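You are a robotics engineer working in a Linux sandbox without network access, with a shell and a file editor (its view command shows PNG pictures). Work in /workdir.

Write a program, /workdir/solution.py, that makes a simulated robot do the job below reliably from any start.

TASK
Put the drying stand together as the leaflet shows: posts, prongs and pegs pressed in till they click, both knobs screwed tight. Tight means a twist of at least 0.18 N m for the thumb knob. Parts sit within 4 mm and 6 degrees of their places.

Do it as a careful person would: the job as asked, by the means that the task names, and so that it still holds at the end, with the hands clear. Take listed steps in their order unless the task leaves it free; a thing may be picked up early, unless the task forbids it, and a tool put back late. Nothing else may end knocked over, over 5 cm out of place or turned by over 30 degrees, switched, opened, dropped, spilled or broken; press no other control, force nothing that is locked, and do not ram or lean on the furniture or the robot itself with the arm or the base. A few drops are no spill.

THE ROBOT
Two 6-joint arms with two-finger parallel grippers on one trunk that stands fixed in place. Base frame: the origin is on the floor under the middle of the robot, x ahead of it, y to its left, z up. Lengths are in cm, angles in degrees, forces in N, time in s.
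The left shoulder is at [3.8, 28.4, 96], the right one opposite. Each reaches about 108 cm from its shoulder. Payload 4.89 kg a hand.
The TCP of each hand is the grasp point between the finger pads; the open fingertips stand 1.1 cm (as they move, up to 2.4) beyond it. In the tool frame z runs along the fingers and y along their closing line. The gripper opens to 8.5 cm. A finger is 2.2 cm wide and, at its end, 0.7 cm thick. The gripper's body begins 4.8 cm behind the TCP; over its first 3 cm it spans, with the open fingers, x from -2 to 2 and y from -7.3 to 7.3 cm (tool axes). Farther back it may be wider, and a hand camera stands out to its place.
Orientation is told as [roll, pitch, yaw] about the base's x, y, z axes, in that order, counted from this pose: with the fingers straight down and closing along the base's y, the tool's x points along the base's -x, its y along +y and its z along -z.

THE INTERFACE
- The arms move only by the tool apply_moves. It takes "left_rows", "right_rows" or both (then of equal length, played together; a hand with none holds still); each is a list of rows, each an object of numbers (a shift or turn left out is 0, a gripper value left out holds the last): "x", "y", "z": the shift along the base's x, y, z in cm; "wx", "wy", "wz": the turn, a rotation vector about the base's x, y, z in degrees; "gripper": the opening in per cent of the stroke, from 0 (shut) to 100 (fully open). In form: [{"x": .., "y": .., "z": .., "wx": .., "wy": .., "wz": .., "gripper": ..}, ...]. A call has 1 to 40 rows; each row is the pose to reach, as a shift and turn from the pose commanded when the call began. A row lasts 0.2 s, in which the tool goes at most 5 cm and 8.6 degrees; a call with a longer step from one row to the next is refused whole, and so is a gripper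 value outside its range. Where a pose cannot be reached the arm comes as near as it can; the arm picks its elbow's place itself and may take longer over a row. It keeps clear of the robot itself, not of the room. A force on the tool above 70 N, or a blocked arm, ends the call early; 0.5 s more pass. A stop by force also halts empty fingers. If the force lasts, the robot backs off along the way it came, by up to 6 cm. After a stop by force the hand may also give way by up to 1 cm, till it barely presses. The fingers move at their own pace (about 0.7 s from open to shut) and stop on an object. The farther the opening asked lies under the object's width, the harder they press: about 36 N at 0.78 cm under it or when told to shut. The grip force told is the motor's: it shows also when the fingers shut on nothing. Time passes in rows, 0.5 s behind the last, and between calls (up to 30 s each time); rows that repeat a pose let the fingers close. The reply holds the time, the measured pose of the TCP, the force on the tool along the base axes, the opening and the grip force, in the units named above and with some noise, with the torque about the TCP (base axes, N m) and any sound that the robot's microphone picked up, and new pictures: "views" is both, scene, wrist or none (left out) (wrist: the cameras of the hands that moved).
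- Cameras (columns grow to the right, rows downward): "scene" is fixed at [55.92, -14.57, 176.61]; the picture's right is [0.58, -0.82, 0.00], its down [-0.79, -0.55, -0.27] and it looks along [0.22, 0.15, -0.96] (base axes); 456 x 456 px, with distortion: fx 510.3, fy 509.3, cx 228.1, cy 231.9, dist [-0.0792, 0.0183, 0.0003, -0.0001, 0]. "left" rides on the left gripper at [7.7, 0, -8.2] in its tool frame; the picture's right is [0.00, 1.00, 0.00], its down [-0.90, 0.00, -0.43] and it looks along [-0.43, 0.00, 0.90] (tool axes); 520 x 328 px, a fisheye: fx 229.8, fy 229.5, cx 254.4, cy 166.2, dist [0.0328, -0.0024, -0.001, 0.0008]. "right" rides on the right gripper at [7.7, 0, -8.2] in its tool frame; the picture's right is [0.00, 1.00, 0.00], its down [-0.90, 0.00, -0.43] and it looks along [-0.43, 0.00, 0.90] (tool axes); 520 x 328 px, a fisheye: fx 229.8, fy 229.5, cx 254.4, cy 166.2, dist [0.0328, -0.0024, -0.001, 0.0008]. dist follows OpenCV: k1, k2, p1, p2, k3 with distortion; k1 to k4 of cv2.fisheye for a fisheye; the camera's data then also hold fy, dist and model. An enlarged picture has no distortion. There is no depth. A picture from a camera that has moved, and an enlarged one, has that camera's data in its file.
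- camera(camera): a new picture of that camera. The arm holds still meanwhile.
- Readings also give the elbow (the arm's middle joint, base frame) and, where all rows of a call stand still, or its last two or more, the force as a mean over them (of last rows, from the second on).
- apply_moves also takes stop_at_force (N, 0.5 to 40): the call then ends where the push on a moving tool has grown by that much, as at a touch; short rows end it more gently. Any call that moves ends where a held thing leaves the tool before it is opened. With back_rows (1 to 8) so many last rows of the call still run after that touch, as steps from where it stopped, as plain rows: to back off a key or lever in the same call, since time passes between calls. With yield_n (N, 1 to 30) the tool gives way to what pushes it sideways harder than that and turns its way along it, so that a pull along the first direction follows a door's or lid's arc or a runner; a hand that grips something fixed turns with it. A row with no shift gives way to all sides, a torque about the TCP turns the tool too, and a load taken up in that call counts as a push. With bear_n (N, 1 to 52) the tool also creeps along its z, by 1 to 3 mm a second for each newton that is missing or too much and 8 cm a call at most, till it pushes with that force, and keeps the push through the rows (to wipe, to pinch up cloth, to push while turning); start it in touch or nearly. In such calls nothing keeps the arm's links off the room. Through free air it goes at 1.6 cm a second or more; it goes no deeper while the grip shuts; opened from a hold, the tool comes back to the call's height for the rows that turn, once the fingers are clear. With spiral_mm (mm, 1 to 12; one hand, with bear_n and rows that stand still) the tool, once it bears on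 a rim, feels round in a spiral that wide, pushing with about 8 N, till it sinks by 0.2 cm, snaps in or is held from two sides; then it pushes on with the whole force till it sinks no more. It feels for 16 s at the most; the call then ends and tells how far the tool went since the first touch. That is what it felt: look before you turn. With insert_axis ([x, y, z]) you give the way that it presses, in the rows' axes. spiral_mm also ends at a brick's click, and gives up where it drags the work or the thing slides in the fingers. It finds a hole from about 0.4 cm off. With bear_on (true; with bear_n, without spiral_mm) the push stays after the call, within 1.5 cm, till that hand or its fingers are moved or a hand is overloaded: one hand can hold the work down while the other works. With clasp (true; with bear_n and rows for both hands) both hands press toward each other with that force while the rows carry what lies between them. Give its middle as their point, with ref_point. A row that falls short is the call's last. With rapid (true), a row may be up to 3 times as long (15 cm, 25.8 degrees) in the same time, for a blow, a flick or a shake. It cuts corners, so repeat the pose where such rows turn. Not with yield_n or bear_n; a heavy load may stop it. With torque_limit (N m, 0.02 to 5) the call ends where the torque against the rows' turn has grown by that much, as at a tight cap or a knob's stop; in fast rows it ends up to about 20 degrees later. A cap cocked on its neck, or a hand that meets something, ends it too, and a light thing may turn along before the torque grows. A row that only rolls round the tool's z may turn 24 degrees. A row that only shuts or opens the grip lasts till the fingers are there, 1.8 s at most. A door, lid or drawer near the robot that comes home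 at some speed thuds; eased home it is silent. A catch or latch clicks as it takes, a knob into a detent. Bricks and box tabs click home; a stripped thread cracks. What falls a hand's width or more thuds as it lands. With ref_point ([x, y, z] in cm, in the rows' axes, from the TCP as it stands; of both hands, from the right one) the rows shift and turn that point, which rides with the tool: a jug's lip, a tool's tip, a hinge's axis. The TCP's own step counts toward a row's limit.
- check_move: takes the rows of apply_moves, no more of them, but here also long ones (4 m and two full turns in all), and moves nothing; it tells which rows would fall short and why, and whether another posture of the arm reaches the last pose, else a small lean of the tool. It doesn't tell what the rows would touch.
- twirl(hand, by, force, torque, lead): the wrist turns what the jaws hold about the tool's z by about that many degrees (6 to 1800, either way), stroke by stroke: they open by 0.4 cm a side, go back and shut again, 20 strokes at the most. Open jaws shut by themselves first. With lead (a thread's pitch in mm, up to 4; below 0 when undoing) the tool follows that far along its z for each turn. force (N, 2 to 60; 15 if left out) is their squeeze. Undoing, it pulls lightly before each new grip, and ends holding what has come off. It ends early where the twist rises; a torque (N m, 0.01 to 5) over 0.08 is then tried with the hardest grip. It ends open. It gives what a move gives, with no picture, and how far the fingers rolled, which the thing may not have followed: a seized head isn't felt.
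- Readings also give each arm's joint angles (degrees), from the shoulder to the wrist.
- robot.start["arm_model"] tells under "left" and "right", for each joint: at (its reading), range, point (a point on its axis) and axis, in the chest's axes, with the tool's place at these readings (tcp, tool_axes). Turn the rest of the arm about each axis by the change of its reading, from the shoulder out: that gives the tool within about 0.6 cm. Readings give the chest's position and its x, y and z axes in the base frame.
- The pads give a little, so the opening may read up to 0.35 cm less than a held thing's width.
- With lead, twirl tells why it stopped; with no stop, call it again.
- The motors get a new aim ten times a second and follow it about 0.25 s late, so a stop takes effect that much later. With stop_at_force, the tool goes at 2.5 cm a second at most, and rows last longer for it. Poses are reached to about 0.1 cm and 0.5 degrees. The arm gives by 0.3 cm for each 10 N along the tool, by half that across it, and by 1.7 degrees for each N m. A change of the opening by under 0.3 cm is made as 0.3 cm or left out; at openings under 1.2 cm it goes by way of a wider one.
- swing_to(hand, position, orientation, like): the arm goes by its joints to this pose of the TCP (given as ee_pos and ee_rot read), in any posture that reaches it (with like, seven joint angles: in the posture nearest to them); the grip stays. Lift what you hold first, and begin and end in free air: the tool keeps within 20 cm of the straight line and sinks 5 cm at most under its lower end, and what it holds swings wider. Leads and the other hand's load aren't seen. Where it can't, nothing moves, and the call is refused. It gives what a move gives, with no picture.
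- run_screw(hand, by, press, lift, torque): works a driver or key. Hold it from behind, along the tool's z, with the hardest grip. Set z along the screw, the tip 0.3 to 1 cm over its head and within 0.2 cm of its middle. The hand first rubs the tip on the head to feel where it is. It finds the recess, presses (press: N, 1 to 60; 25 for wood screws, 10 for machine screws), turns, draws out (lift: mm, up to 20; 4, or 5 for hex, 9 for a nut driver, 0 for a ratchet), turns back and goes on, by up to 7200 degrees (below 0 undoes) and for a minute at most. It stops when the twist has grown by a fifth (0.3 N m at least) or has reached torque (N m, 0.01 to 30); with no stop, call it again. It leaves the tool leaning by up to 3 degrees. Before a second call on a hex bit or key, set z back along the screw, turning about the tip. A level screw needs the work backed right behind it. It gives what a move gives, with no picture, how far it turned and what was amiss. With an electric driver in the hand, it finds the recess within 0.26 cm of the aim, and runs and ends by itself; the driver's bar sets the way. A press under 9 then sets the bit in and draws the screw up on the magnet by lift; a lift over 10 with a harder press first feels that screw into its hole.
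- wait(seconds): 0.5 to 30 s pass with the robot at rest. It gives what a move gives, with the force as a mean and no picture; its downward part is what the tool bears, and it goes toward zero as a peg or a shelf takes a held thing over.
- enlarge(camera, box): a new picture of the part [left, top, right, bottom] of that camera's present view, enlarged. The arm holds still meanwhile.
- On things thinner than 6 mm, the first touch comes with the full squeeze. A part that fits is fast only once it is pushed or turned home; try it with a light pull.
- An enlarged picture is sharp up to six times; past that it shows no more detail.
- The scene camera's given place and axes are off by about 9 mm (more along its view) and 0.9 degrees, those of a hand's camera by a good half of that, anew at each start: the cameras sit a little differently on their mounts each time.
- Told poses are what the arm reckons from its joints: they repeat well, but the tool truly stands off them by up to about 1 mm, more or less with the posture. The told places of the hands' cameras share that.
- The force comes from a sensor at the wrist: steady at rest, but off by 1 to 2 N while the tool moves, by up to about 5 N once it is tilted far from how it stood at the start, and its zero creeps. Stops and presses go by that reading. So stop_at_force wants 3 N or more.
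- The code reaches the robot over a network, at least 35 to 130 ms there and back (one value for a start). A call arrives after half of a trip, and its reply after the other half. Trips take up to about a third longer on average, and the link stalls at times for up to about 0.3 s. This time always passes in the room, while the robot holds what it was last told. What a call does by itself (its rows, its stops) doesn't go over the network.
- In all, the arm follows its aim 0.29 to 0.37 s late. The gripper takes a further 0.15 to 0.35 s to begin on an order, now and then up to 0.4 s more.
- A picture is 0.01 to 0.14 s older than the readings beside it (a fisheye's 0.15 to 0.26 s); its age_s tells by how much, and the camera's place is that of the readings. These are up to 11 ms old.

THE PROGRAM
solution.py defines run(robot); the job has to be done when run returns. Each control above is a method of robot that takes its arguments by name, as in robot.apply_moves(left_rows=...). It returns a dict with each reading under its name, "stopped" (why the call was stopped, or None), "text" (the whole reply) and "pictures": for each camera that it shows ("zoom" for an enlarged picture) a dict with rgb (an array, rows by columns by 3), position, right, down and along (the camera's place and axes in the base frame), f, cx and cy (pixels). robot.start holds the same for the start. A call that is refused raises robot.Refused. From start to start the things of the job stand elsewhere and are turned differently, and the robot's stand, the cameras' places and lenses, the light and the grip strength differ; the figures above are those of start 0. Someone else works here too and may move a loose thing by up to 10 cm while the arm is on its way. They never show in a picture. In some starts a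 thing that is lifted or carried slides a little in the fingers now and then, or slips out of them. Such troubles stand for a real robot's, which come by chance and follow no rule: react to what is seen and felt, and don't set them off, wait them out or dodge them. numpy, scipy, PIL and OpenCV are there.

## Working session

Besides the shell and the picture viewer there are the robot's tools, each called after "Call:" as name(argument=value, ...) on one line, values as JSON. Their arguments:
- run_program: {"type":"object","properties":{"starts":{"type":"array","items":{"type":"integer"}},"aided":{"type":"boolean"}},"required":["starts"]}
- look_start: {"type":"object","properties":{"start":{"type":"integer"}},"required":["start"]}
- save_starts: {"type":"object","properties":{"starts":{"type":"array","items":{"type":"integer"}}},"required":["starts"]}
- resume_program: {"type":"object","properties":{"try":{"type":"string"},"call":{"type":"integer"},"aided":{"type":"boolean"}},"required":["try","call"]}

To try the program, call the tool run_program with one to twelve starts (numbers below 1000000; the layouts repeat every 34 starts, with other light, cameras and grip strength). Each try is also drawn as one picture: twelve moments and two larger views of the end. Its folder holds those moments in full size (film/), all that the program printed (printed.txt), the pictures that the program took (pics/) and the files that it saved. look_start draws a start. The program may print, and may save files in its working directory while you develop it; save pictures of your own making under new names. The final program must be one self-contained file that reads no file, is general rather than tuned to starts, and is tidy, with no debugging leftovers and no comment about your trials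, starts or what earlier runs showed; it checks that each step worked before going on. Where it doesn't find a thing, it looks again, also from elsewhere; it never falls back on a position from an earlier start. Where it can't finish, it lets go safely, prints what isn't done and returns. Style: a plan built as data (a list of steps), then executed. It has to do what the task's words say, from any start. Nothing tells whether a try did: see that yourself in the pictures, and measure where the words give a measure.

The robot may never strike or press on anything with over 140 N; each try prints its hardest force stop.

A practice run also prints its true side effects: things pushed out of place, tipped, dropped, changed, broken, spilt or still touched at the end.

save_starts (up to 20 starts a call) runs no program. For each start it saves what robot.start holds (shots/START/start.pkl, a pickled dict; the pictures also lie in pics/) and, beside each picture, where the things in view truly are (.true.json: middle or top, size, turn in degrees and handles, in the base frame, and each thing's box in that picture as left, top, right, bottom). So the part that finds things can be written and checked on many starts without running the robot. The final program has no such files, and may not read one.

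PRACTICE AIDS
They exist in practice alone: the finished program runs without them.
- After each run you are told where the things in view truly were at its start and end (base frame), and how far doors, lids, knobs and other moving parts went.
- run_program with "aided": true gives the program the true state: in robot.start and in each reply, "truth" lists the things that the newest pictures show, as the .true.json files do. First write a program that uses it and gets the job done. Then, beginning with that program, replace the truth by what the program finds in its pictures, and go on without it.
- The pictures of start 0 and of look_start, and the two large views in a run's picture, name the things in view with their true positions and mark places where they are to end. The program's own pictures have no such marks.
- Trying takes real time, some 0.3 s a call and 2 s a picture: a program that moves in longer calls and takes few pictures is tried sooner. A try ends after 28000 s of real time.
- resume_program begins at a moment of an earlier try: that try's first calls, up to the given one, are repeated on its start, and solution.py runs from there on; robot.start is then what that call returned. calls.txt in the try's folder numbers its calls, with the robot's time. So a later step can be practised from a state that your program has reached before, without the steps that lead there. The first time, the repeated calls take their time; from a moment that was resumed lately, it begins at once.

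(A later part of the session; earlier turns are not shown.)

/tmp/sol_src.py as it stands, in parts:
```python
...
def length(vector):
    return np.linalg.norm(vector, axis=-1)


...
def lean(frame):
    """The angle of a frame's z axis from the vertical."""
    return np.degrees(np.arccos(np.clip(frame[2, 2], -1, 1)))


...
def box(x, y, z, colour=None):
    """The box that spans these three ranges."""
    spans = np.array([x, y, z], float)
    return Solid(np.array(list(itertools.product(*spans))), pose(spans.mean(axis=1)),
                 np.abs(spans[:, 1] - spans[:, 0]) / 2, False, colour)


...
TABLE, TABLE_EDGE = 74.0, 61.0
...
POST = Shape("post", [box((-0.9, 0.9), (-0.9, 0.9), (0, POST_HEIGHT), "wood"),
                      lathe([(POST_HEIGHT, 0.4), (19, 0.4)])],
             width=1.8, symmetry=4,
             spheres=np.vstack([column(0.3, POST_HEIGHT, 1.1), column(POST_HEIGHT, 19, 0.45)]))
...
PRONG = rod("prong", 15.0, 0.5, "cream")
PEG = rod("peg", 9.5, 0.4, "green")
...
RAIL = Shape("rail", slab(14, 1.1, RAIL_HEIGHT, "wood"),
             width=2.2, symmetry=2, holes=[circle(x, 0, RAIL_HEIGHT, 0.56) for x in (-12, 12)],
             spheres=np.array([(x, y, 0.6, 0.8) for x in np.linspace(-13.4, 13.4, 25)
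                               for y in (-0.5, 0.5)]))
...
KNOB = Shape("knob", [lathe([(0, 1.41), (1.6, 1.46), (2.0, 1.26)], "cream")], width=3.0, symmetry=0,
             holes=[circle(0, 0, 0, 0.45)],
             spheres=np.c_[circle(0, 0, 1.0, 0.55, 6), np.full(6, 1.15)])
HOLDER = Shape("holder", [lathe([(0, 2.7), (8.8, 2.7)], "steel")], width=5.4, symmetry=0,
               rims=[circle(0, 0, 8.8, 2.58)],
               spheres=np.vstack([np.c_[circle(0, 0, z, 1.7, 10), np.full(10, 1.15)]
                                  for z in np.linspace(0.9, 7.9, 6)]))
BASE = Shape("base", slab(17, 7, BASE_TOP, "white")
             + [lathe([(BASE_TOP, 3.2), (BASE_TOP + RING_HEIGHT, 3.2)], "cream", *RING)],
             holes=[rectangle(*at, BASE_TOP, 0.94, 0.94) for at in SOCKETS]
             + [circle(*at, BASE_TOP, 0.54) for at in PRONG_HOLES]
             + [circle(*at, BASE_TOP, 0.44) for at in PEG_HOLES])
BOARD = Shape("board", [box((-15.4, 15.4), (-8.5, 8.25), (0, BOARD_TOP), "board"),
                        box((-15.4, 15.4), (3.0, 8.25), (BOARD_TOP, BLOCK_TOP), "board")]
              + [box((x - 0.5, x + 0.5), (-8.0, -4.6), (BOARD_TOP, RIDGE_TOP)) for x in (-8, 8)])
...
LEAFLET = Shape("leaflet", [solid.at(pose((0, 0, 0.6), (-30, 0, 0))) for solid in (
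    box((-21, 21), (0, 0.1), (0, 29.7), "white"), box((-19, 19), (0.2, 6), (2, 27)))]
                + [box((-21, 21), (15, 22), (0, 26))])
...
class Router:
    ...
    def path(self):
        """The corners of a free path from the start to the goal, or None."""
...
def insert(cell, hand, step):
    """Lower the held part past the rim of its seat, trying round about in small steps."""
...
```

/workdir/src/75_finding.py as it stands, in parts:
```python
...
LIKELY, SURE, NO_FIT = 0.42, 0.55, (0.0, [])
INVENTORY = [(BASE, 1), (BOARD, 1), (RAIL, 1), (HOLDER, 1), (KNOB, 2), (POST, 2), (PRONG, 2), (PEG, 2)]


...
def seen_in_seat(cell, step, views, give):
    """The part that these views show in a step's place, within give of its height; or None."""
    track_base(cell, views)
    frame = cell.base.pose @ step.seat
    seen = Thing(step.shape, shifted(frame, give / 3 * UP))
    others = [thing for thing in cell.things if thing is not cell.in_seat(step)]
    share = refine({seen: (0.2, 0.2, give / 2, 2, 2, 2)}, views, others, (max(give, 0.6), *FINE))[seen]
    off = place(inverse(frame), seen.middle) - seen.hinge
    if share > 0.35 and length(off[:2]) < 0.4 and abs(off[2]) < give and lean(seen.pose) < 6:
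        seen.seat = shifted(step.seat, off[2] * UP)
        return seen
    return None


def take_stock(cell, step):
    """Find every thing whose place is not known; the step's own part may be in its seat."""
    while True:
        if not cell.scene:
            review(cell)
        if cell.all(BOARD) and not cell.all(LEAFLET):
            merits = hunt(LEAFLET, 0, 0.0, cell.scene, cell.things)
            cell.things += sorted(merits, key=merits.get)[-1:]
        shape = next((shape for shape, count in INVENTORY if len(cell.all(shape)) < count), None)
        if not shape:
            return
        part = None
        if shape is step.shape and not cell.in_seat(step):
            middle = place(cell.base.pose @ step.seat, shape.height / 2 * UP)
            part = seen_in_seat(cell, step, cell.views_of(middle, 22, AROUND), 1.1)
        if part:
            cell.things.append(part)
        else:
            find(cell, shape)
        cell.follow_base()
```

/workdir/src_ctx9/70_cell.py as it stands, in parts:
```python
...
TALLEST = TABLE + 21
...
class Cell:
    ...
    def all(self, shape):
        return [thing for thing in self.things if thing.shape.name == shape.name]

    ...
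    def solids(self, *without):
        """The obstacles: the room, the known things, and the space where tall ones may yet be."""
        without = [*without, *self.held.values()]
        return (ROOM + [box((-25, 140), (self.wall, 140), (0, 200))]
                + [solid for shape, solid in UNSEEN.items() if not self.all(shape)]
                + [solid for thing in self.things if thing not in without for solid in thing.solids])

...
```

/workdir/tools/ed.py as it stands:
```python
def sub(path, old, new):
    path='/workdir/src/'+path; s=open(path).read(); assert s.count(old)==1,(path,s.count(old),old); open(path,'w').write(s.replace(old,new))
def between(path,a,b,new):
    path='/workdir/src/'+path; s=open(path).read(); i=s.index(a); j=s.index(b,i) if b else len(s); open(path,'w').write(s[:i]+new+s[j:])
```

```bash
cd /workdir; cat src/80_handling.py src/85_fitting.py src/90_plan.py
```

```text
# ---------------------------------------------------------------------------- taking and leaving

def holds(cell, hand):
    """Whether the fingers are still shut on their part."""
    return abs(cell.body.gap(hand) - cell.held[hand].shape.width) < 0.45


def let_go(cell, hand):
    """Open the fingers and draw them off the part."""
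    part = cell.carried(hand)
    cell.body.relax(hand)
    cell.body.grip(hand, opening(part.shape))
    cell.held.pop(hand).grip = None
    cell.body.shift(hand, cell.way_out, step=0.5, stop_at_force=15)
    return part


def reach_for(cell, transfer, visit):
    """Bring the open fingers round a part, after a last look at it and its neighbours."""
    body, hand, part = cell.body, transfer.hand, transfer.part
    part.pose[:3, :3] = (visit.tool @ inverse(transfer.grip))[:3, :3]
    if body.gap(hand) > opening(part.shape) + 0.2:
        body.grip(hand, opening(part.shape))
    cell.travel(hand, shifted(part.pose @ transfer.grip, visit.away))
    cell.way_out = visit.away
    body.grip(hand, opening(part.shape))
    view = body.look(hand)
    gone = [thing for thing in cell.things
            if thing.is_loose and length(thing.middle - part.middle) < 18
            and thing is not part and is_gone(thing, view, cell.things)]
    turn = 1.5 if part.shape.name == "rail" else 0.1
    if refine({part: sliding(part, 0.3, turn)}, [view], cell.things, FINE)[part] < 0.33:
        gone.append(part)
    if gone:
        cell.forget(*gone)
        raise Trouble(f"the {gone[0].shape.name} is not where it was")
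    tool = part.pose @ transfer.grip
    if (body.line(hand, shifted(tool, 0.7 * visit.away), stop_at_force=7)
            or body.line(hand, tool, step=0.45, stop_at_force=7)
            or is_gone(part, body.look(hand), cell.things)):
        body.line(hand, shifted(tool, visit.away))
        cell.forget(part)
        raise Trouble(f"the hand has not got round the {part.shape.name}")


def close_on(cell, transfer):
    """Shut the fingers on the part that they stand round."""
    hand, part = transfer.hand, transfer.part
    cell.body.grip(hand, part.shape.width - 0.6 if part.shape is HOLDER else 0)
    part.grip, cell.held[hand] = transfer.grip, part
    if not holds(cell, hand):
        cell.forget(let_go(cell, hand))
        raise Trouble(f"the fingers have missed the {part.shape.name}")


def has_slid(part, grip, limit):
    """Whether a held part has swung, or slid by over a limit, since it was held with this grip."""
    return length(turn_between(grip, part.grip)) > 3 or length((grip - part.grip)[:3, 3]) > limit


def take(cell, transfer):
    """Pick a part up, and see that it has come along."""
    hand, part = transfer.hand, transfer.part
    reach_for(cell, transfer, transfer.pick)
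    close_on(cell, transfer)
    cell.taken_from, cell.attempts = Goal(part.pose, LIFT), 1
    stopped = cell.body.shift(hand, LIFT * UP, step=0.4, stop_at_force=15)
    if stopped:
        raise Trouble(stopped)
    refit_load(cell, hand, [cell.body.look(hand)])
    if part.shape.name in ("rail", "knob") and length((part.grip - transfer.grip)[:3, 3]) > 0.8:
        put_back(cell, hand)
        raise Trouble(f"the {part.shape.name} has slid to the very fingertips")
    if not has_slid(part, transfer.grip, 1.0):
        part.grip = transfer.grip


def refit_load(cell, hand, views):
    """Measure how a part lies in the fingers, where it may have slid down or swung."""
    if not holds(cell, hand):
        raise Trouble("the part has slipped out of the fingers")
    part, tool = cell.carried(hand), cell.body.tool(hand)
    others = [thing for thing in cell.things if thing is not part]
    reaches = (0.3, 0.15, 0.1) if len(views) == 1 else (0.3, 0.15, 0.08, 0.05)

    def fitted(frames, shifts, loose, doubt):
        way = Thing(part.shape, search(part.shape, frames, shifts, views, 0.15, [])[0][1], part.grip)
        refine({way: loose}, views, others, reaches)
        return agreement(way, views, others) - doubt, way.pose

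    drops = grid((0, 0), (-0.3, 0.8 if part.shape is KNOB else 2.0), 0.1)[:, 1:2] * -UP
    ways = [fitted([part.pose], np.zeros((1, 3)), (0.1, 0.08, 0.04, 0.2, 0.6, 0.3), 0),
            fitted([part.pose], drops, (0.1, 0.08, 0.3, 0.2, 0.6, 0.3), 0.06)]
    if part.shape is not KNOB:
        hinge = place(part.pose, part.hinge)
        frames = [turned(part.pose, turn * tool[:3, 1], hinge) for turn in np.arange(-30, 31, 2)]
        ways.append(fitted(frames, drops[::2], (0.15, 0.08, 0.3, 0.2, 4, 0.3), 0.1))
    part.pose = max(ways, key=lambda way: way[0])[1]
    part.grip = inverse(part.pose) @ tool


def hover(cell, hand, goal):
    """Bring the held part over its goal and measure it there.

    Gives the visit, the pose that the part is to have at the goal, and a wide and a close view.
    """
    body, part = cell.body, cell.held[hand]
    for _ in range(3):
        planned = part.grip
        visit = goal.visit(hand, part.shape, planned, cell.solids())
        if not visit:
            raise Trouble(f"the {part.shape.name} cannot be brought to its place with this grip")
        cell.travel(hand, shifted(visit.tool, goal.rise * UP))
        cell.way_out = visit.away
        wide = body.look(hand)
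        focus = place(cell.carried(hand).pose, (-12 * (part.shape.name == "rail"), 0, 0))
        corners = np.array(list(itertools.product((-1, 1), (-1, 1), (-1.4, 0.8))))
        views = [wide, body.zoom(hand, wide, focus + corners * (*[0.7 + part.shape.width / 2] * 2, 2))]
        refit_load(cell, hand, views)
        if not has_slid(part, planned, 0.6):
            break
    return visit, visit.tool @ inverse(planned), views


def square_up(cell, hand, frame):
    """Turn the held part about its foot till it stands as the frame does."""
    for _ in range(3):
        part = cell.carried(hand)
        turn = turn_between(part.pose, frame)
        if not part.shape.symmetry:
            turn -= (turn @ frame[:3, 2]) * frame[:3, 2]
        if length(turn) < (0.15 if part.shape is RAIL else 0.5):
            return
        cell.body.nudge(hand, turn, part.pose[:3, 3])


def lower(cell, hand, point, lowest, force):
    """Lower the held part till it meets this force; gives how high over a point its foot has ended."""
    above = cell.carried(hand).pose[2, 3] - point[2]
    cell.body.shift(hand, (lowest - above) * UP, step=0.13, stop_at_force=force)
    if not holds(cell, hand):
        raise Trouble("the part has slipped out of the fingers")
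    return cell.carried(hand).pose[2, 3] - point[2]


def come_down(cell, hand, point, height, lowest):
    """Bring the held part's foot to a height over a point, then lower it till it touches."""
    for more in (0.9, 0.4):
        cell.body.shift(hand, point + (height + more) * UP - cell.carried(hand).pose[:3, 3],
                        step=0.5, stop_at_force=2 * TOUCH)
    return lower(cell, hand, point, lowest, TOUCH)


def set_down(cell, hand, goal):
    """Put the held part down at a goal and leave it there."""
    _, frame, _ = hover(cell, hand, goal)
    square_up(cell, hand, frame)
    come_down(cell, hand, frame[:3, 3], 1.8, -0.8)
    return let_go(cell, hand)


def put_back(cell, hand):
    """Put the held part where it was taken from or, if its grip does not allow that, on the table."""
    part, solids = cell.held[hand], cell.solids()
    rolls = [0] * (part.shape not in (PRONG, PEG)) + [part.shape.lying] * (part.shape.name != "rail")
    spots = (Goal(spot, LIFT) for roll in rolls
             for spot in itertools.islice(free_spots(part.shape, roll, solids), 100))
    for goal in itertools.chain([cell.taken_from], spots):
        if goal.visit(hand, part.shape, part.grip, solids):
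            cell.forget(set_down(cell, hand, goal))
            return
    raise Trouble(f"no place to put the {part.shape.name} down")


def lay_out(cell, relay):
    """Move a part to a free spot of the table, and measure it as it lies there."""
    take(cell, relay)
    part = set_down(cell, relay.hand, relay.goal)
    cell.things.remove(part)
    shape = RAIL if part.shape is RAIL_ON_EDGE else part.shape
    rest = resting(shape, TABLE, heading(part.pose), shape.lying * (lean(part.pose) > 55))
    share, found = confirm_part(cell, Thing(shape, shifted(rest, part.middle * (1, 1, 0))))
    if share > LIKELY:
        cell.things += found


def shove(cell, part):
    """Push a part that cannot be taken as it lies to a better place; tells whether there was a way."""
    way = (part.shape not in RODS or lean(part.pose) > 20) and plan_shove(part, cell.solids(part))
    if way:
        body, (hand, above, shift) = cell.body, way
        body.grip(hand, 0)
        cell.travel(hand, above)
        cell.forget(part)
        if not body.shift(hand, -LIFT * UP, step=0.4, stop_at_force=TOUCH):
            body.shift(hand, shift, step=0.4, stop_at_force=TOUCH)
            body.shift(hand, -0.4 * unit(shift))
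        body.shift(hand, (above - body.aim[hand])[2, 3] * UP, step=0.5, stop_at_force=15)
    return bool(way)


def fetch(cell, step):
    """Get a step's part into a hand that can take it to its place, if need be by way of the table.

    A grip that has not done after three attempts is taken anew.  A part that has fallen over
    goes first, as it may be in the way.
    """
    for hand, part in list(cell.held.items()):
        cell.attempts += 1
        if (cell.attempts % 4 and part.shape is step.shape
                and step.goal(cell.base).visit(hand, part.shape, part.grip, cell.solids())):
            return hand
        put_back(cell, hand)
    for _ in range(5):
        take_stock(cell, step)
        goal, parts = step.goal(cell.base), [part for part in cell.all(step.shape) if part.is_loose]
        for some in ([part for part in parts if lean(part.pose) > 20], parts):
            direct = [plan_transfer(part, goal, cell.solids(part)) for part in some
                      if part.shape is step.shape and not (part.shape is KNOB and lean(part.pose) > 6)]
            if any(direct):
                transfer = min(filter(None, direct), key=lambda way: way.cost)
                take(cell, transfer)
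                return transfer.hand
            relay = next(filter(None, (plan_relay(part, goal, cell.solids(part)) for part in some)), None)
            if relay:
                lay_out(cell, relay)
                break
        else:
            if not any(shove(cell, part) for part in sorted(parts, key=lambda part: -lean(part.pose))):
                cell.forget(*parts)
                break
    raise Trouble(f"no way to take the {step.shape.name} to its place")



# ---------------------------------------------------------------------------- fitting the parts

TRIAL_OFFSETS = np.array([(0, 0, 0), (1, 0, 0), (-1, 0, 0), (0, 1, 0), (0, -1, 0), (2, 0, 0), (-2, 0, 0)])
DEEPEST = 1.8
HARDEST_PRESS = 32
LANDING = 0.785
ADVANCE = 0.125 / 360
LAST_STRETCH = 170
TIGHT, HOLD_DOWN = 0.25, 14


def line_up(cell, hand, step):
    """Hover over a step's seat and measure the base from there; gives the visit and the part's goal."""
    base = cell.base
    visit, frame, (wide, close) = hover(cell, hand, step.goal(base))
    seat = inverse(base.pose) @ frame
    if not track_base(cell, [wide]):
        cell.forget(base)
        raise Trouble("the base is not where it was")
    if step.shape in (*RODS, HOLDER):
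        loose = sliding(base, 0.1, 0.005, grazing([close]))
        refine({base: loose}, [close], cell.things, (0.15, 0.08, 0.05))
    cell.follow_base()
    square_up(cell, hand, base.pose @ seat)
    cell.body.tare(hand)
    return visit, base.pose @ seat


def correct_by_touch(cell, hand, excess):
    """Correct the held part's model by a touch that has shown its foot to be lower by excess.

    The error lies mostly along the camera's line of sight, and a long part swings with it.
    """
    part, tool = cell.carried(hand), cell.body.tool(hand)
    foot = part.pose[:3, 3]
    sight, lever = unit(foot - place(tool, CAMERA)), foot - place(part.pose, part.hinge)
    shift = -excess * (sight[2] * sight + 0.04 * UP) / (sight[2] ** 2 + 0.04)
    swing = np.degrees(np.cross(lever, shift)) / (lever @ lever + 36)
    part.grip = inverse(shifted(turned(part.pose, swing, foot), shift)) @ tool


def lift_out(cell, hand, step, why):
    """Take the held part out of its seat again, and give up this attempt."""
    cell.held[hand].seat = None
    cell.body.shift(hand, (step.rim + 1.5) * UP, step=0.3, stop_at_force=2 * TOUCH)
    raise Trouble(f"the {step.shape.name} {why}")


def insert(cell, hand, step):
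    """Lower the held part past the rim of its seat, trying round about in small steps."""
    _, frame = line_up(cell, hand, step)
    part, play = cell.held[hand], 0.045 if step.shape is POST else 0.12
    seen_grip, inside = part.grip, min(step.rim - 0.45, 1.1)
    points = itertools.cycle(place(frame, play * TRIAL_OFFSETS))
    point = next(points)
    for trial in range(len(TRIAL_OFFSETS) + 2):
        height = come_down(cell, hand, point, step.rim, -DEEPEST - 0.2)
        if height < -DEEPEST:
            break
        if height < -0.3:
            correct_by_touch(cell, hand, height)
        if step.shape is not RAIL and inside < height < step.rim - 0.15:
            height = lower(cell, hand, point, inside - 0.5, 2 * TOUCH)
        if height < inside:
            part.seat = step.seat
            return
        excess = height - step.rim
        if step.shape is not RAIL and (0.15 if trial else 0) <= abs(excess) < 1.1:
            correct_by_touch(cell, hand, excess)
            cell.body.shift(hand, (0.7 - min(excess, 0)) * UP, step=0.3, stop_at_force=2 * TOUCH)
            square_up(cell, hand, frame)
        else:
            point = next(points)
    part.grip = seen_grip
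    lift_out(cell, hand, step, "does not go in")


def leave(cell, part, step):
    """Let go of the rail or the holder, once it is seen to be down all round."""
    for hand in list(cell.held):
        refit_load(cell, hand, [cell.body.look(hand)])
        if lean(part.pose) > 2.5 or abs(part.pose[2, 3] - TABLE - step.height) > 0.45:
            lift_out(cell, hand, step, "has caught on one side")
        let_go(cell, hand)


def reach_seated(cell, part, step):
    """Bring the open fingers of either hand round a part that is in its seat."""
    transfer = plan_transfer(part, step.goal(cell.base), cell.solids(part))
    if not transfer:
        raise Trouble(f"no way to get hold of the {part.shape.name}")
    reach_for(cell, transfer, transfer.leave)
    cell.body.tare(transfer.hand)
    return transfer


def is_fast(body, hand):
    """Whether the held part resists a light pull."""
    body.relax(hand)
    body.bear_more(hand, -6)
    pull = -body.bearing(hand)
    body.bear_more(hand, 6)
    return pull > 2.5


def press(body, hand):
    """Press ever harder, till a catch clicks or the hand sinks; tells whether it has clicked."""
    start = body.tool(hand)[2, 3]
    for _ in range(16):
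        if "snap" in body.heard or body.bearing(hand) > HARDEST_PRESS or body.tool(hand)[2, 3] < start - 1.4:
            break
        body.bear_more(hand, 7 if body.bearing(hand) < 6 else 3.5)
    return "snap" in body.heard


def push_on(cell, part):
    """Push on the top of a part in its seat with the shut fingers, till it clicks or is firmly home."""
    body, expected = cell.body, part.middle
    way = plan_push([place(part.pose, (part.shape.height + 2.2) * UP)], [cell.solids()], 0.5)
    if not way:
        raise Trouble(f"no way to push on the {part.shape.name}")
    hand, above = way
    body.grip(hand, 0)
    cell.travel(hand, above)
    track_base(cell, [body.look(hand)])
    body.shift(hand, part.middle - expected - 0.8 * UP, step=0.4, stop_at_force=TOUCH)
    body.tare(hand)
    body.heard.discard("snap")
    has_touched = body.shift(hand, -2.2 * UP, step=0.13, stop_at_force=TOUCH)
    is_home = has_touched and (press(body, hand) or body.bearing(hand) > HARDEST_PRESS)
    body.relax(hand)
    body.line(hand, above, step=0.5, stop_at_force=15)
    if not is_home:
        raise Trouble(f"the fingers have slid off the {part.shape.name}")


def press_home(cell, part, step):
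    """Press a post, prong or peg into its hole till it clicks: in the fingers, or else on its top."""
    for hand in list(cell.held):
        press(cell.body, hand)
        let_go(cell, hand)
    cell.follow_base()
    if "snap" not in cell.body.heard:
        push_on(cell, part)


def press_again(cell):
    """Push on every post, prong and peg once more; on a post by way of its knob, if it has one."""
    fitted = [part for part in cell.things if part.seat is not None and part.shape in (*RODS, KNOB)]
    for part in fitted:
        if not any(length((other.seat - part.seat)[:2, 3]) < 1 and other.seat[2, 3] > part.seat[2, 3]
                   for other in fitted):
            push_on(cell, part)


def stroke(body, hand, axis, angle, rate, **options):
    """Turn a hand about a knob's axis: clockwise down the thread, or back; gives how far it got."""
    start = body.aim[hand]
    tools = [shifted(turned(start, -turn * UP, axis), -max(turn, 0) * ADVANCE * UP)
             for turn in angle * eased([0, abs(angle) / rate])]
    if body.play(hand, tools + tools[-1:], pressing=True, **options):
        return (180 - turn_between(start, body.aim[hand])[2] - angle / 2) % 360 - 180 + angle / 2
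    return angle


def start_thread(cell, hand, step):
    """Set the held knob on its stud and turn it till the thread has caught, trying round about."""
    body, knob = cell.body, cell.held[hand]
    visit, frame = line_up(cell, hand, step)
    excess = come_down(cell, hand, frame[:3, 3], LANDING, 0.1) - LANDING
    if abs(excess) < 0.3:
        correct_by_touch(cell, hand, excess)
    for offset in TRIAL_OFFSETS:
        axis = place(frame, 0.3 * offset)
        come_down(cell, hand, axis, LANDING, 0.3)
        body.bear(hand, TOUCH)
        gone = stroke(body, hand, axis, 40, 6)
        if is_fast(body, hand):
            gone += stroke(body, hand, axis, min(visit.sweep, 90) - gone, 8)
            knob.seat = shifted(step.seat, (LANDING - gone * ADVANCE) * UP)
            body.grip(hand, opening(KNOB))
            stroke(body, hand, axis, -gone, 8)
            let_go(cell, hand)
            return
        body.shift(hand, 0.7 * UP, step=0.2, stop_at_force=TOUCH)
        stroke(body, hand, axis, -gone, 8)
    lift_out(cell, hand, step, "does not catch its thread")


def twist(body, hand, axis):
    """The torque on a hand about an upright axis."""
    return (body.torque(hand) + np.cross(body.tool(hand)[:3, 3] - axis, body.force(hand)) / 100)[2]


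def tighten(body, hand, axis, sweep, idle):
    """Turn a knob in small steps, holding its post down.

    Gives how far it went, and whether two steps in a row have shown it to be tight.
    """
    body.bear(hand, HOLD_DOWN)
    gone, twists = 0.0, [0.0, 0.0]
    while sweep - gone > 1:
        gone += stroke(body, hand, axis, min(sweep - gone, 8 if twists[-1] < TIGHT / 2 else 3), 4)
        twists.append(twist(body, hand, axis) - idle)
        if min(twists[-2:]) > TIGHT:
            body.pause(hand)
            body.pause(hand)
            return gone, True
    return gone, False


def screw_down(cell, knob, step):
    """Turn a knob on its stud, stroke by stroke, till it is tight."""
    body, transfer = cell.body, reach_seated(cell, knob, step)
    hand, sweep, axis = transfer.hand, transfer.leave.sweep, knob.pose[:3, 3]
    start = shifted(body.aim[hand], -knob.seat[2, 3] * UP)
    left, is_tight, idle = (knob.seat[2, 3] - step.height) / ADVANCE, False, []
    while not is_tight and left > -720:
        idle.append(twist(body, hand, axis))
        close_on(cell, transfer)
        gone = 0.0
        if left > LAST_STRETCH + 20:
            if len(idle) == 1:
                body.bear(hand, TOUCH)
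            gone = stroke(body, hand, axis, min(sweep, left - LAST_STRETCH), 8, torque_limit=TIGHT)
        if gone < sweep - 20:
            more, is_tight = tighten(body, hand, axis, sweep - gone, np.median(idle))
            gone += more
        left -= gone
        knob.seat = shifted(step.seat, max(left, 0) * ADVANCE * UP)
        body.relax(hand)
        body.grip(hand, opening(KNOB))
        stroke(body, hand, axis, -gone, 8)
        body.line(hand, shifted(start, knob.seat[2, 3] * UP))
    let_go(cell, hand)
    if not is_tight:
        cell.forget(knob)
        raise Trouble("the knob does not get tight")



# ---------------------------------------------------------------------------- the job

PATIENCE = 8


@dataclass
class Step:
    """One part to fit: its place and its foot's height on the base, and how high it meets a rim.

    bring gets the held part into that place; fasten finishes the work on it and lets go.
    """
    name: str
    shape: Shape
    spot: tuple
    height: float
    rim: float
    bring: Callable
    fasten: Callable

    @property
    def seat(self):
        return pose((*self.spot, self.height))

    def goal(self, base):
        above = 1.6 if self.shape in (RAIL, HOLDER) else 2.3
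        return Goal(base.pose @ self.seat, self.rim + above, is_screwed=self.shape is KNOB)


def make_plan():
    """The leaflet's steps, in its order."""
    post_foot, pin_foot = BASE_TOP - SOCKET_DEPTH, BASE_TOP - PIN_LENGTH
    rail_foot = post_foot + POST_HEIGHT
    stages = [(POST, SOCKETS, post_foot, SOCKET_DEPTH, insert, press_home),
              (RAIL, [np.mean(SOCKETS, axis=0)], rail_foot, RAIL_HEIGHT + LANDING, insert, leave),
              (KNOB, SOCKETS, rail_foot + RAIL_HEIGHT, LANDING, start_thread, screw_down),
              (PRONG, PRONG_HOLES, pin_foot, PIN_LENGTH, insert, press_home),
              (PEG, PEG_HOLES, pin_foot, PIN_LENGTH, insert, press_home),
              (HOLDER, [RING], BASE_TOP, RING_HEIGHT, insert, leave)]
    return [Step(f"{shape.name} {number}" if len(spots) > 1 else shape.name, shape, spot, *rest)
            for shape, spots, *rest in stages for number, spot in enumerate(spots, 1)]


def recover(cell):
    """Write off a part that has left the fingers, and let go of one that is in its seat."""
    for hand, part in list(cell.held.items()):
        cell.body.relax(hand)
        if not holds(cell, hand):
            cell.forget(cell.held.pop(hand))
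        elif part.seat is not None:
            let_go(cell, hand)


def attempt(cell, step):
    """Fit one part, and see that it sits."""
    recover(cell)
    take_stock(cell, step)
    cell.body.heard.discard("snap")
    if not cell.in_seat(step):
        step.bring(cell, fetch(cell, step), step)
    part = cell.in_seat(step)
    cell.follow_base()
    step.fasten(cell, part, step)
    part.seat = step.seat
    cell.follow_base()
    nearest = min(HANDS, key=cell.is_parked)
    if not (seen_in_seat(cell, step, [cell.body.look(nearest)], 0.4)
            or seen_in_seat(cell, step, cell.views_of(part.middle, 22, AROUND), 0.4)):
        cell.forget(part)
        raise Trouble(f"the {part.shape.name} does not sit in its place")
    if "pop" in cell.body.heard:
        press_again(cell)
        cell.body.heard.discard("pop")


def clear_away(cell):
    """Put back what a hand still holds, and take both hands out of the way."""
    recover(cell)
    for hand in list(cell.held):
        put_back(cell, hand)
    cell.park()


def persist(action, *arguments):
    """Try an action till it works; gives the last trouble if patience runs out first."""
    patience = PATIENCE
    while True:
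        try:
            return action(*arguments)
        except Trouble as trouble:
            patience -= trouble.weight
            if patience <= 0:
                return trouble


def run(robot):
    cell, plan = Cell(robot), make_plan()
    for hand in HANDS:
        cell.body.grip(hand, opening(POST))
    for index, step in enumerate(plan):
        trouble = persist(attempt, cell, step)
        if trouble:
            print(f"Not done: {', '.join(left.name for left in plan[index:])} ({trouble}).")
            break
    else:
        print("The drying stand is put together.")
    trouble = persist(clear_away, cell)
    if trouble:
        print(f"The hands could not be cleared away: {trouble}.")
```

```bash
cd /workdir; cp -r src src_ctx10; python - <<'E'
import sys; sys.path.insert(0,'/workdir/tools')
from ed import *
between('70_cell.py','UNSEEN = {BASE','class Cell:','''INVENTORY = {BASE: 1, BOARD: 1, RAIL: 1, HOLDER: 1, KNOB: 2, POST: 2, PRONG: 2, PEG: 2}
UNSEEN = {shape: box((nearest, 140), (-110, 110), (0, top)) for shape, nearest, top in (
    (BASE, TABLE_EDGE, TALLEST), (POST, TABLE_EDGE, TALLEST), (PRONG, TABLE_EDGE, TABLE + 18),
    (PEG, TABLE_EDGE, TABLE + 12), (HOLDER, TABLE_EDGE, TABLE + 12), (LEAFLET, 100, TABLE + 28))}


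''')
E
sed -n 1,40p src/70_cell.py; cat tools/ed.py; cat src/dev_rec.py; cat tools/st.sh
```

```text
# ---------------------------------------------------------------------------- getting about

PARKED = {"left": tool_pose((42, 40, 108), 0, 0), "right": tool_pose((42, -47, 108), 0, 0)}
NEAREST_WALL, ELBOW_ROOM = 62.0, 49.0
TALLEST = TABLE + 21
INVENTORY = {BASE: 1, BOARD: 1, RAIL: 1, HOLDER: 1, KNOB: 2, POST: 2, PRONG: 2, PEG: 2}
UNSEEN = {shape: box((nearest, 140), (-110, 110), (0, top)) for shape, nearest, top in (
    (BASE, TABLE_EDGE, TALLEST), (POST, TABLE_EDGE, TALLEST), (PRONG, TABLE_EDGE, TABLE + 18),
    (PEG, TABLE_EDGE, TABLE + 12), (HOLDER, TABLE_EDGE, TABLE + 12), (LEAFLET, 100, TABLE + 28))}


class Cell:
    """The robot among the things that it knows of.

    The arms keep to the right of wall, which lies at most ELBOW_ROOM to the left of the base.
    """

    def __init__(self, robot):
        self.body = Body(robot)
        self.things = []
        self.wall = NEAREST_WALL
        self.held = {}
        self.lost = []
        self.scene = self.first_scene = None
        self.taken_from, self.attempts = None, 0
        self.way_out = APPROACH * UP

    def all(self, shape):
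        return [thing for thing in self.things if thing.shape.name == shape.name]

    @property
    def base(self):
        return self.all(BASE)[0]

    def in_seat(self, step):
        """The part that is known to be in a step's place, or None."""
        return next((part for part in self.all(step.shape)
                     if part.seat is not None and length(part.seat[:2, 3] - step.spot) < 1), None)
def sub(path, old, new):
    path='/workdir/src/'+path; s=open(path).read(); assert s.count(old)==1,(path,s.count(old),old); open(path,'w').write(s.replace(old,new))
def between(path,a,b,new):
    path='/workdir/src/'+path; s=open(path).read(); i=s.index(a); j=s.index(b,i) if b else len(s); open(path,'w').write(s[:i]+new+s[j:])


# ---- development recorder
import pickle as _pk, time as _tm, traceback as _tb, sys as _sys
class _Rec:
    def __init__(s, robot):
        s._r = robot; s.start = robot.start; s.Refused = robot.Refused; s.n = -1; s.t0 = _tm.time(); s.t = 0; s.truth = []
        s._put('start', {}, robot.start)
    def _put(s, name, k, r):
        r = dict(r); r['pictures'] = {c: {**p, 'rgb': cv2.imencode('.jpg', p['rgb'], [1, 98, cv2.IMWRITE_JPEG_SAMPLING_FACTOR, cv2.IMWRITE_JPEG_SAMPLING_FACTOR_444])[1]} for c, p in (r.get('pictures') or {}).items()}
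        with open('rec.pkl', 'wb' if name == 'start' else 'ab') as f: _pk.dump((name, k, r), f)
        s.n += 1; s.t = r.get('time', s.t); s.truth = r.get('truth') if r['pictures'] else s.truth
        if r.get('heard') or (r.get('stopped') and 'as was asked' not in r['stopped']): L('!!', r.get('heard'), r.get('stopped'))
    def __getattr__(s, name):
        def call(**k):
            if _tm.time() - s.t0 > CAP: raise _Cap('wall cap')
            r = getattr(s._r, name)(**k); s._put(name, k, r); return r
        return call
def _f(x):
    if isinstance(x, Thing): return '%s(%.2f,%.2f,%.2f y%.1f t%.1f)' % (x.shape.name, *x.pose[:3, 3], heading(x.pose), lean(x.pose))
    if isinstance(x, (np.ndarray, list, tuple)): return '[' + ' '.join(map(_f, x)) + ']'
    if isinstance(x, (float, np.floating)): return '%.2f' % x
    return str(x)
def L(*a):
    with open('log.txt', 'a') as f: f.write('%d t%.0f ' % (REC.n, REC.t) + ' '.join(map(_f, a)) + '\n')
def _true(t):
    c = [o for o in REC.truth or [] if o['name'].endswith(t.shape.name)]
    if not c: return ''
    o = min(c, key=lambda o: length(t.middle[:2] - o['centre'][:2])); return 'T%s z%.1f y%d t%d' % (o['centre'], o['foot_top_z'][0], o.get('yaw', 0), o.get('tilt', 0))
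def _wrap(name, after=None, before=None):
    f = globals()[name]
    def g(*a, **k):
        x = before and before(*a, **k); r = f(*a, **k)
        if after: after(r, x, *a, **k)
        return r
    globals()[name] = g
def _snap(cell, tag):
    st = dict(things=[(next(k for k, v in globals().items() if v is t.shape), t.pose, t.grip, t.seat) for t in cell.things], held={h: cell.things.index(p) for h, p in cell.held.items() if p in cell.things},
              cams={k: (c.mount, c.grey) for k, c in cell.body.cameras.items()}, aim=dict(cell.body.aim), n=REC.n, tag=tag, t=REC.t, tools={h: cell.body.tool(h) for h in HANDS})
    with open('state.pkl', 'ab') as f: _pk.dump(st, f)
_SH = []
_wrap('refine', lambda r, x, *a, **k: _SH.extend(r.values()))
_wrap('attempt', None, lambda cell, step: (L('==', step.name), _snap(cell, step.name)))
_wrap('review', lambda r, x, cell: L(' review', [t.shape.name for t in cell.things]))
_wrap('best_sighting', lambda r, x, cell, shape: r[1] and L('found', r[1][0], _true(r[1][0]), 'q', r[0], len(r[1])))
_wrap('align_scene', lambda r, x, cell: L('  scene', cell.body.cameras['scene'].mount, _SH[-8 if cell.all(BOARD) else -1:]))
_wrap('measure', lambda r, x, part, *a: L(' measure', part, '->', r))
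_wrap('plan_transfer', lambda r, t, part, *a: L(' plan', part.shape.name, r and (r.hand, r.cost, 'tilt', lean(r.grip @ TOOL_DOWN), r.grip[:3, 3]), '%.1fs' % (_tm.process_time() - t)), lambda *a: _tm.process_time())
_wrap('is_gone', lambda r, n, t, *a: len(_SH) > n and _SH[-1] < .4 and L('  gone?', t.shape.name, _SH[-1]), lambda *a: len(_SH))
_AG = []
_wrap('agreement', lambda r, x, *a: _AG.append(r))
_wrap('refit_load', lambda r, g, cell, h, v: L('  load', 'a', [_AG.pop(0) for _ in list(_AG)], 'dfoot', (inverse(g[0] @ inverse(cell.held[h].grip)) )[:3, 3], 'rot', turn_between(np.eye(4), inverse(g[0] @ inverse(cell.held[h].grip))) , cell.held[h], _true(cell.held[h]), 'gap', cell.body.gap(h)), lambda cell, h, v: (_snap(cell, 'load'), (cell.held[h].grip, _SH[-1]))[1])
_wrap('line_up', lambda r, x, cell, h, step: L('  lined', 'q', _SH[-2:], cell.base, 'sweep', r[0].sweep, 'turn', turn_between(cell.carried(h).pose, r[1])))
_wrap('lower', lambda r, x, cell, h, p, lowest, f: L('  down', f, '->', r, 'lat', (cell.carried(h).pose[:3, 3] - p)[:2], 'F', cell.body.force(h) - cell.body.idle[h]))
_wrap('stroke', lambda r, x, b, h, axis, angle, *a, **k: angle > 0 and L('   stroke', angle, r, 'z', b.tool(h)[2, 3], 'F', b.force(h) - b.idle[h], 'tw', twist(b, h, axis), 'gap', b.gap(h)))
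_wrap('tighten', lambda r, x, b, h, axis, sweep, idle: L('   tighten', r, 'idle', idle))
_wrap('close_on', lambda r, x, cell, t: t.part.shape is not KNOB and L('  grip', cell.body.readings[t.hand + '_grasp_force'], cell.body.gap(t.hand)))
_wrap('reach_for', lambda r, x, cell, t, v: L('  reach', t.hand, t.part, _true(t.part), 'q', _SH[-2:], 'sweep', v.sweep))
_wrap('confirm_board', lambda r, x, *a: L('  board', r[0], _SH[-16:]))
_wrap('plan_shove', lambda r, x, part, *a: L(' shove', part, r and (r[0], lean(r[1] @ TOOL_DOWN), r[2])))
_wrap('is_fast', lambda r, x, *a: L('  fast', r))
_wrap('seen_in_seat', lambda r, x, cell, step, v, g: L('  sits', r, _SH[-1], r and _true(r), cell.base, _true(cell.base)))
_push = Body.bear_more
def _p(s, h, force):
    r = _push(s, h, force)
    L('   more', force, 'z', s.tool(h)[2, 3], 'F', s.force(h) - s.idle[h])
    return r
Body.bear_more = _p
_ti = Trouble.__init__
def _t(s, *a, **k): _ti(s, *a, **k); L('TROUBLE', *a); _TR.append('%d:%s' % (REC.t, a[0][:50]))
Trouble.__init__ = _t; _TR = []
_run = run; CAP = 6000
class _Cap(Exception): pass
def _restore(robot):
    import glob
    for p in sorted(glob.glob('/workdir/runs/*/state.pkl'))[::-1]:
        with open(p, 'rb') as f:
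            while True:
                try: st = _pk.load(f)
                except Exception: break
                if abs(st.get('t', -9) - robot.start['time']) < 3 and st['tag'] != 'load' and all(length(np.array(robot.start[h + '_ee_pos']) - st['tools'][h][:3, 3]) < .3 for h in HANDS):
                    cell = Cell(robot); cell.things = [Thing(globals()[n], *r) for n, *r in st['things']]
                    cell.held = {h: cell.things[i] for h, i in st['held'].items()}; cell.body.aim = st['aim']; cell.wall = max([62] + [b.pose[1, 3] + 49 for b in cell.all(BASE)])
                    for k, (m, g) in st['cams'].items(): cell.body.cameras[k].mount, cell.body.cameras[k].grey = m, g
                    cell.scene = cell.first_scene = cell.body.look('scene') if cell.things else None
                    L('resumed', p, st['n'], st['tag']); return cell, st['tag']
def _resume(robot):
    cell, tag = _restore(robot); plan = make_plan()
    plan = plan[[s.name for s in plan].index(tag):]
    if 'experiment' in globals(): return experiment(cell, plan)
    globals()['Cell'] = lambda r: cell; globals()['make_plan'] = lambda: plan
    _run(robot)
def run(robot):
    global REC
    REC = _Rec(robot); t = _tm.time(), _tm.process_time()
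    try: _resume(REC) if robot.start.get('time', 0) > 1 else _run(REC)
    except _Cap: print('CAP')
    except Exception: L(_tb.format_exc()); print(_tb.format_exc()[-400:])
    print(_TR[:8], 'wall %.0f cpu %.0f' % (_tm.time() - t[0], _tm.process_time() - t[1]))
#!/bin/bash
# st.sh START 'step' [lines] : compact log of a step
d=$(ls -d /workdir/runs/*_start$1 | tail -1); awk -v s="== $2" 'index($0,s){on=1} on&&/== /&&!index($0,s){exit} on' $d/log.txt | grep -v " plan \| more \| scene \| board \|review\|== \| grip \|gone?" | sed 's/ sweep 0.00//; s/ base(.*//; s/turn \[.*//' | cut -c1-${4:-175} | head -${3:-40}
```

```bash
cd /workdir; python - <<'E'
import sys; sys.path.insert(0,'/workdir/tools')
from ed import *
sub('70_cell.py','''    @property
    def base(self):''','''    def is_missing(self, shape):
        return len(self.all(shape)) < INVENTORY.get(shape, 1)

    @property
    def base(self):''')
sub('70_cell.py','for shape, solid in UNSEEN.items() if not self.all(shape)]','for shape, solid in UNSEEN.items() if self.is_missing(shape)]')
sub('75_finding.py','INVENTORY = [(BASE, 1), (BOARD, 1), (RAIL, 1), (HOLDER, 1), (KNOB, 2), (POST, 2), (PRONG, 2), (PEG, 2)]\n','')
sub('75_finding.py','shape = next((shape for shape, count in INVENTORY if len(cell.all(shape)) < count), None)','shape = next(filter(cell.is_missing, INVENTORY), None)')
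sub('75_finding.py','if cell.all(BOARD) and not cell.all(LEAFLET):','if cell.all(BOARD) and cell.is_missing(LEAFLET):')
sub('75_finding.py','''    if share > 0.35 and length(off[:2]) < 0.4 and abs(off[2]) < give and lean(seen.pose) < 6:
''','''    is_seen = share > (0.48 if step.shape is HOLDER else 0.35)
    if is_seen and length(off[:2]) < 0.4 and abs(off[2]) < give and lean(seen.pose) < 6:
''')
E
grep -n "INVENTORY" src/*.py tools/*.py | cut -c1-150; tools/st.sh 170 rail 70 170
```

```text
src/70_cell.py:8:INVENTORY = {BASE: 1, BOARD: 1, RAIL: 1, HOLDER: 1, KNOB: 2, POST: 2, PRONG: 2, PEG: 2}
src/70_cell.py:34:        return len(self.all(shape)) < INVENTORY.get(shape, 1)
src/75_finding.py:308:        shape = next(filter(cell.is_missing, INVENTORY), None)
src/dev_drop.py:38:            if 'nowhere' in str(trouble): INVENTORY[:] = [(s, c - (s.name in str(trouble))) for s, c in INVENTORY]
109 t248   reach left rail(76.21,-16.53,75.80 y-90.1 t0.0) T[76.2, -16.5, 76.4] z75.8 y-90 t0 q [0.71 0.83]
112 t253   load a [0.76 0.75 0.75] dfoot [0.04 -0.00 -0.07] rot [0.01 0.16 -0.06] rail(76.18,-16.46,79.04 y-90.0 t0.2) T[76.2, -16.5, 79.6] z79.0 y-90 t0 gap 2.18
113 t256 !! thud None
114 t258 DROPPED rail 9
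114 t258 TROUBLE dropped
118 t265   odd [rail[76.9, -2.9, 77.6] y-90 t9]
125 t276   sits None 0.16 None
131 t288  measure rail(76.83,-8.93,75.18 y88.3 t0.0) -> [0.43 rail(76.83,-11.67,75.78 y89.6 t9.1)]
137 t302  measure rail(76.46,-8.45,77.56 y88.3 t0.0) -> [0.50 rail(76.91,-5.26,76.64 y89.8 t9.7)]
137 t302  measure rail(77.24,-12.01,74.31 y88.1 t0.0) -> [0.40 rail(76.87,-11.88,75.66 y89.7 t9.4)]
143 t315  measure rail(76.86,4.85,77.54 y88.3 t0.0) -> [0.38 rail(76.88,1.08,77.69 y89.8 t9.8)]
149 t331  measure rail(76.75,-11.47,75.17 y88.2 t0.0) -> [0.41 rail(76.86,-11.77,75.73 y89.7 t9.1)]
149 t331 found rail(76.91,-5.26,76.64 y89.8 t9.7) T[76.9, -2.9, 77.6] z74.8 y-90 t9 q 0.50 1
156 t346   reach left rail(76.89,-5.41,76.69 y89.8 t9.7) T[76.9, -2.9, 77.6] z74.8 y-90 t9 q [0.46 0.53]
159 t350   load a [0.45 0.45 0.45] dfoot [-0.02 -0.09 -0.04] rot [-0.01 0.19 -0.03] rail(76.83,-5.41,79.87 y89.4 t9.7) T[76.8, -2.9, 80.8] z78.0 y-90 t9 gap 2.18
162 t359   load a [0.33 0.29 0.34] dfoot [-0.09 0.02 -0.03] rot [0.00 0.07 0.08] rail(85.87,21.27,95.42 y-91.0 t0.3) T[85.8, 18.7, 95.9] z95.3 y89 t2 gap 2.18
169 t369   lined q [0.76 0.76]
172 t376   down 4.00 -> 0.64 lat [-0.01 -0.03] F [-0.34 0.09 1.41]
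173 t376   load a [0.38 0.40 0.50] dfoot [-0.15 -0.03 -0.45] rot [-0.00 5.25 0.07] rail(85.91,21.26,92.91 y-90.7 t5.4) T[85.9, 18.8, 93.6] z91.8 y89 t5 gap 2.18
174 t380 TROUBLE the rail has caught on one side
178 t383   load a [0.35 0.36 0.36] dfoot [0.06 0.08 0.00] rot [0.02 -0.58 0.06] rail(85.83,21.49,95.41 y-90.8 t0.3) T[85.8, 18.9, 95.9] z95.3 y89 t0 gap 2.18
183 t390   lined q [0.80 0.80]
186 t397   down 4.00 -> 0.65 lat [-0.03 -0.04] F [0.18 -0.94 1.72]
187 t397   load a [0.40 0.39 0.45] dfoot [0.02 -0.04 -0.10] rot [-0.00 1.20 -0.11] rail(85.87,21.38,92.55 y-90.7 t1.5) T[85.9, 18.8, 93.6] z91.8 y89 t5 gap 2.18
188 t401 TROUBLE the rail has caught on one side
192 t404   load a [0.30 0.29 0.31] dfoot [-0.08 0.02 -0.13] rot [-0.00 2.02 0.05] rail(85.83,21.36,95.48 y-91.3 t2.1) T[85.8, 18.9, 96.3] z94.9 y89 t3 gap 2.18
199 t413   lined q [0.89 0.89]
202 t421   down 4.00 -> 0.58 lat [-0.00 -0.04] F [-0.59 0.28 1.69]
203 t421   load a [0.42 0.42 0.46] dfoot [0.03 -0.01 -0.08] rot [-0.00 0.89 -0.06] rail(85.90,21.40,92.46 y-91.0 t1.5) T[85.9, 18.9, 93.6] z91.8 y89 t5 gap 2.18
204 t425 TROUBLE the rail has caught on one side
208 t435   load a [0.32 0.31 0.34] dfoot [0.03 -0.11 -0.12] rot [-0.02 1.64 0.16] rail(76.85,-5.49,80.00 y89.2 t11.2) T[76.8, -3.1, 81.4] z77.7 y-90 t13 gap 2.18
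215 t449   down 4.00 -> -0.14 lat [0.07 -0.07] F [-0.19 -0.72 2.19]
221 t462   odd [rail[76.9, -3.0, 77.6] y-90 t9]
227 t472   sits None 0.16 None
233 t484  measure rail(76.91,-9.04,75.20 y88.4 t0.0) -> [0.41 rail(76.95,-11.80,75.67 y89.7 t9.1)]
239 t498  measure rail(76.54,-8.57,77.55 y88.5 t0.0) -> [0.47 rail(76.98,-5.37,76.65 y89.8 t9.6)]
239 t498  measure rail(77.31,-12.62,74.32 y88.2 t0.0) -> [0.42 rail(76.96,-12.43,75.57 y89.8 t9.6)]
245 t511  measure rail(76.93,5.64,77.57 y88.4 t0.0) -> [0.38 rail(76.90,2.24,77.97 y90.0 t9.5)]
251 t526  measure rail(76.85,-11.52,75.17 y88.4 t0.0) -> [0.42 rail(76.98,-12.44,75.55 y89.8 t9.5)]
254 t539   odd [rail[76.9, -3.0, 77.6] y-90 t9]
260 t550  measure rail(76.90,-9.24,75.22 y88.4 t0.0) -> [0.48 rail(76.91,-5.45,76.62 y89.8 t9.8)]
260 t550 found rail(76.91,-5.45,76.62 y89.8 t9.8) T[76.9, -3.0, 77.6] z74.8 y-90 t9 q 0.48 1
267 t567   reach left rail(77.00,-5.46,76.71 y89.9 t9.8) T[76.9, -3.0, 77.6] z74.8 y-90 t9 q [0.46 0.53]
270 t572   load a [0.47 0.45 0.47] dfoot [0.02 -0.08 -0.02] rot [-0.01 0.13 -0.08] rail(76.92,-5.50,79.89 y89.7 t9.9) T[76.9, -3.0, 80.8] z78.0 y-90 t9 gap 2.18
273 t581   load a [0.32 0.27 0.32] dfoot [-0.08 0.01 -0.02] rot [0.00 0.03 0.01] rail(85.87,21.27,95.32 y-90.8 t0.2) T[85.8, 18.7, 95.8] z95.2 y89 t2 gap 2.18
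276 t585   lined q [0.77 0.77]
279 t592   down 4.00 -> 0.65 lat [-0.05 -0.07] F [-0.22 0.52 0.97]
280 t592   load a [0.42 0.40 0.50] dfoot [0.01 0.00 -0.13] rot [-0.00 1.52 0.10] rail(85.87,21.34,92.57 y-90.9 t1.9) T[85.9, 18.8, 93.6] z91.8 y89 t5 gap 2.18
281 t596 TROUBLE the rail has caught on one side
285 t599   load a [0.35 0.34 0.35] dfoot [-0.04 0.03 -0.14] rot [0.00 2.04 -0.04] rail(85.87,21.40,95.52 y-90.9 t2.3) T[85.8, 18.9, 96.4] z94.9 y89 t3 gap 2.18
290 t606   lined q [0.75 0.75]
293 t614   down 4.00 -> 0.57 lat [0.03 -0.00] F [-0.17 0.03 1.59]
294 t614   load a [0.44 0.45 0.47] dfoot [-0.01 -0.05 -0.10] rot [-0.01 1.18 0.00] rail(86.00,21.41,92.48 y-90.7 t1.4) T[86.0, 18.9, 93.6] z91.8 y89 t5 gap 2.18
295 t618 TROUBLE the rail has caught on one side
295 t618 FAILED rail the rail has caught on one side
299 t628   load a [0.33 0.32 0.35] dfoot [0.04 -0.07 -0.14] rot [-0.01 1.83 0.13] rail(76.96,-5.52,80.01 y89.4 t11.7) T[76.9, -3.1, 81.3] z77.6 y-90 t13 gap 2.18
308 t644   down 4.00 -> -0.13 lat [0.04 -0.04] F [0.63 0.23 2.89]
314 t657   extra [rail[77.0, -3.0, 77.6] y-90 t9]
```

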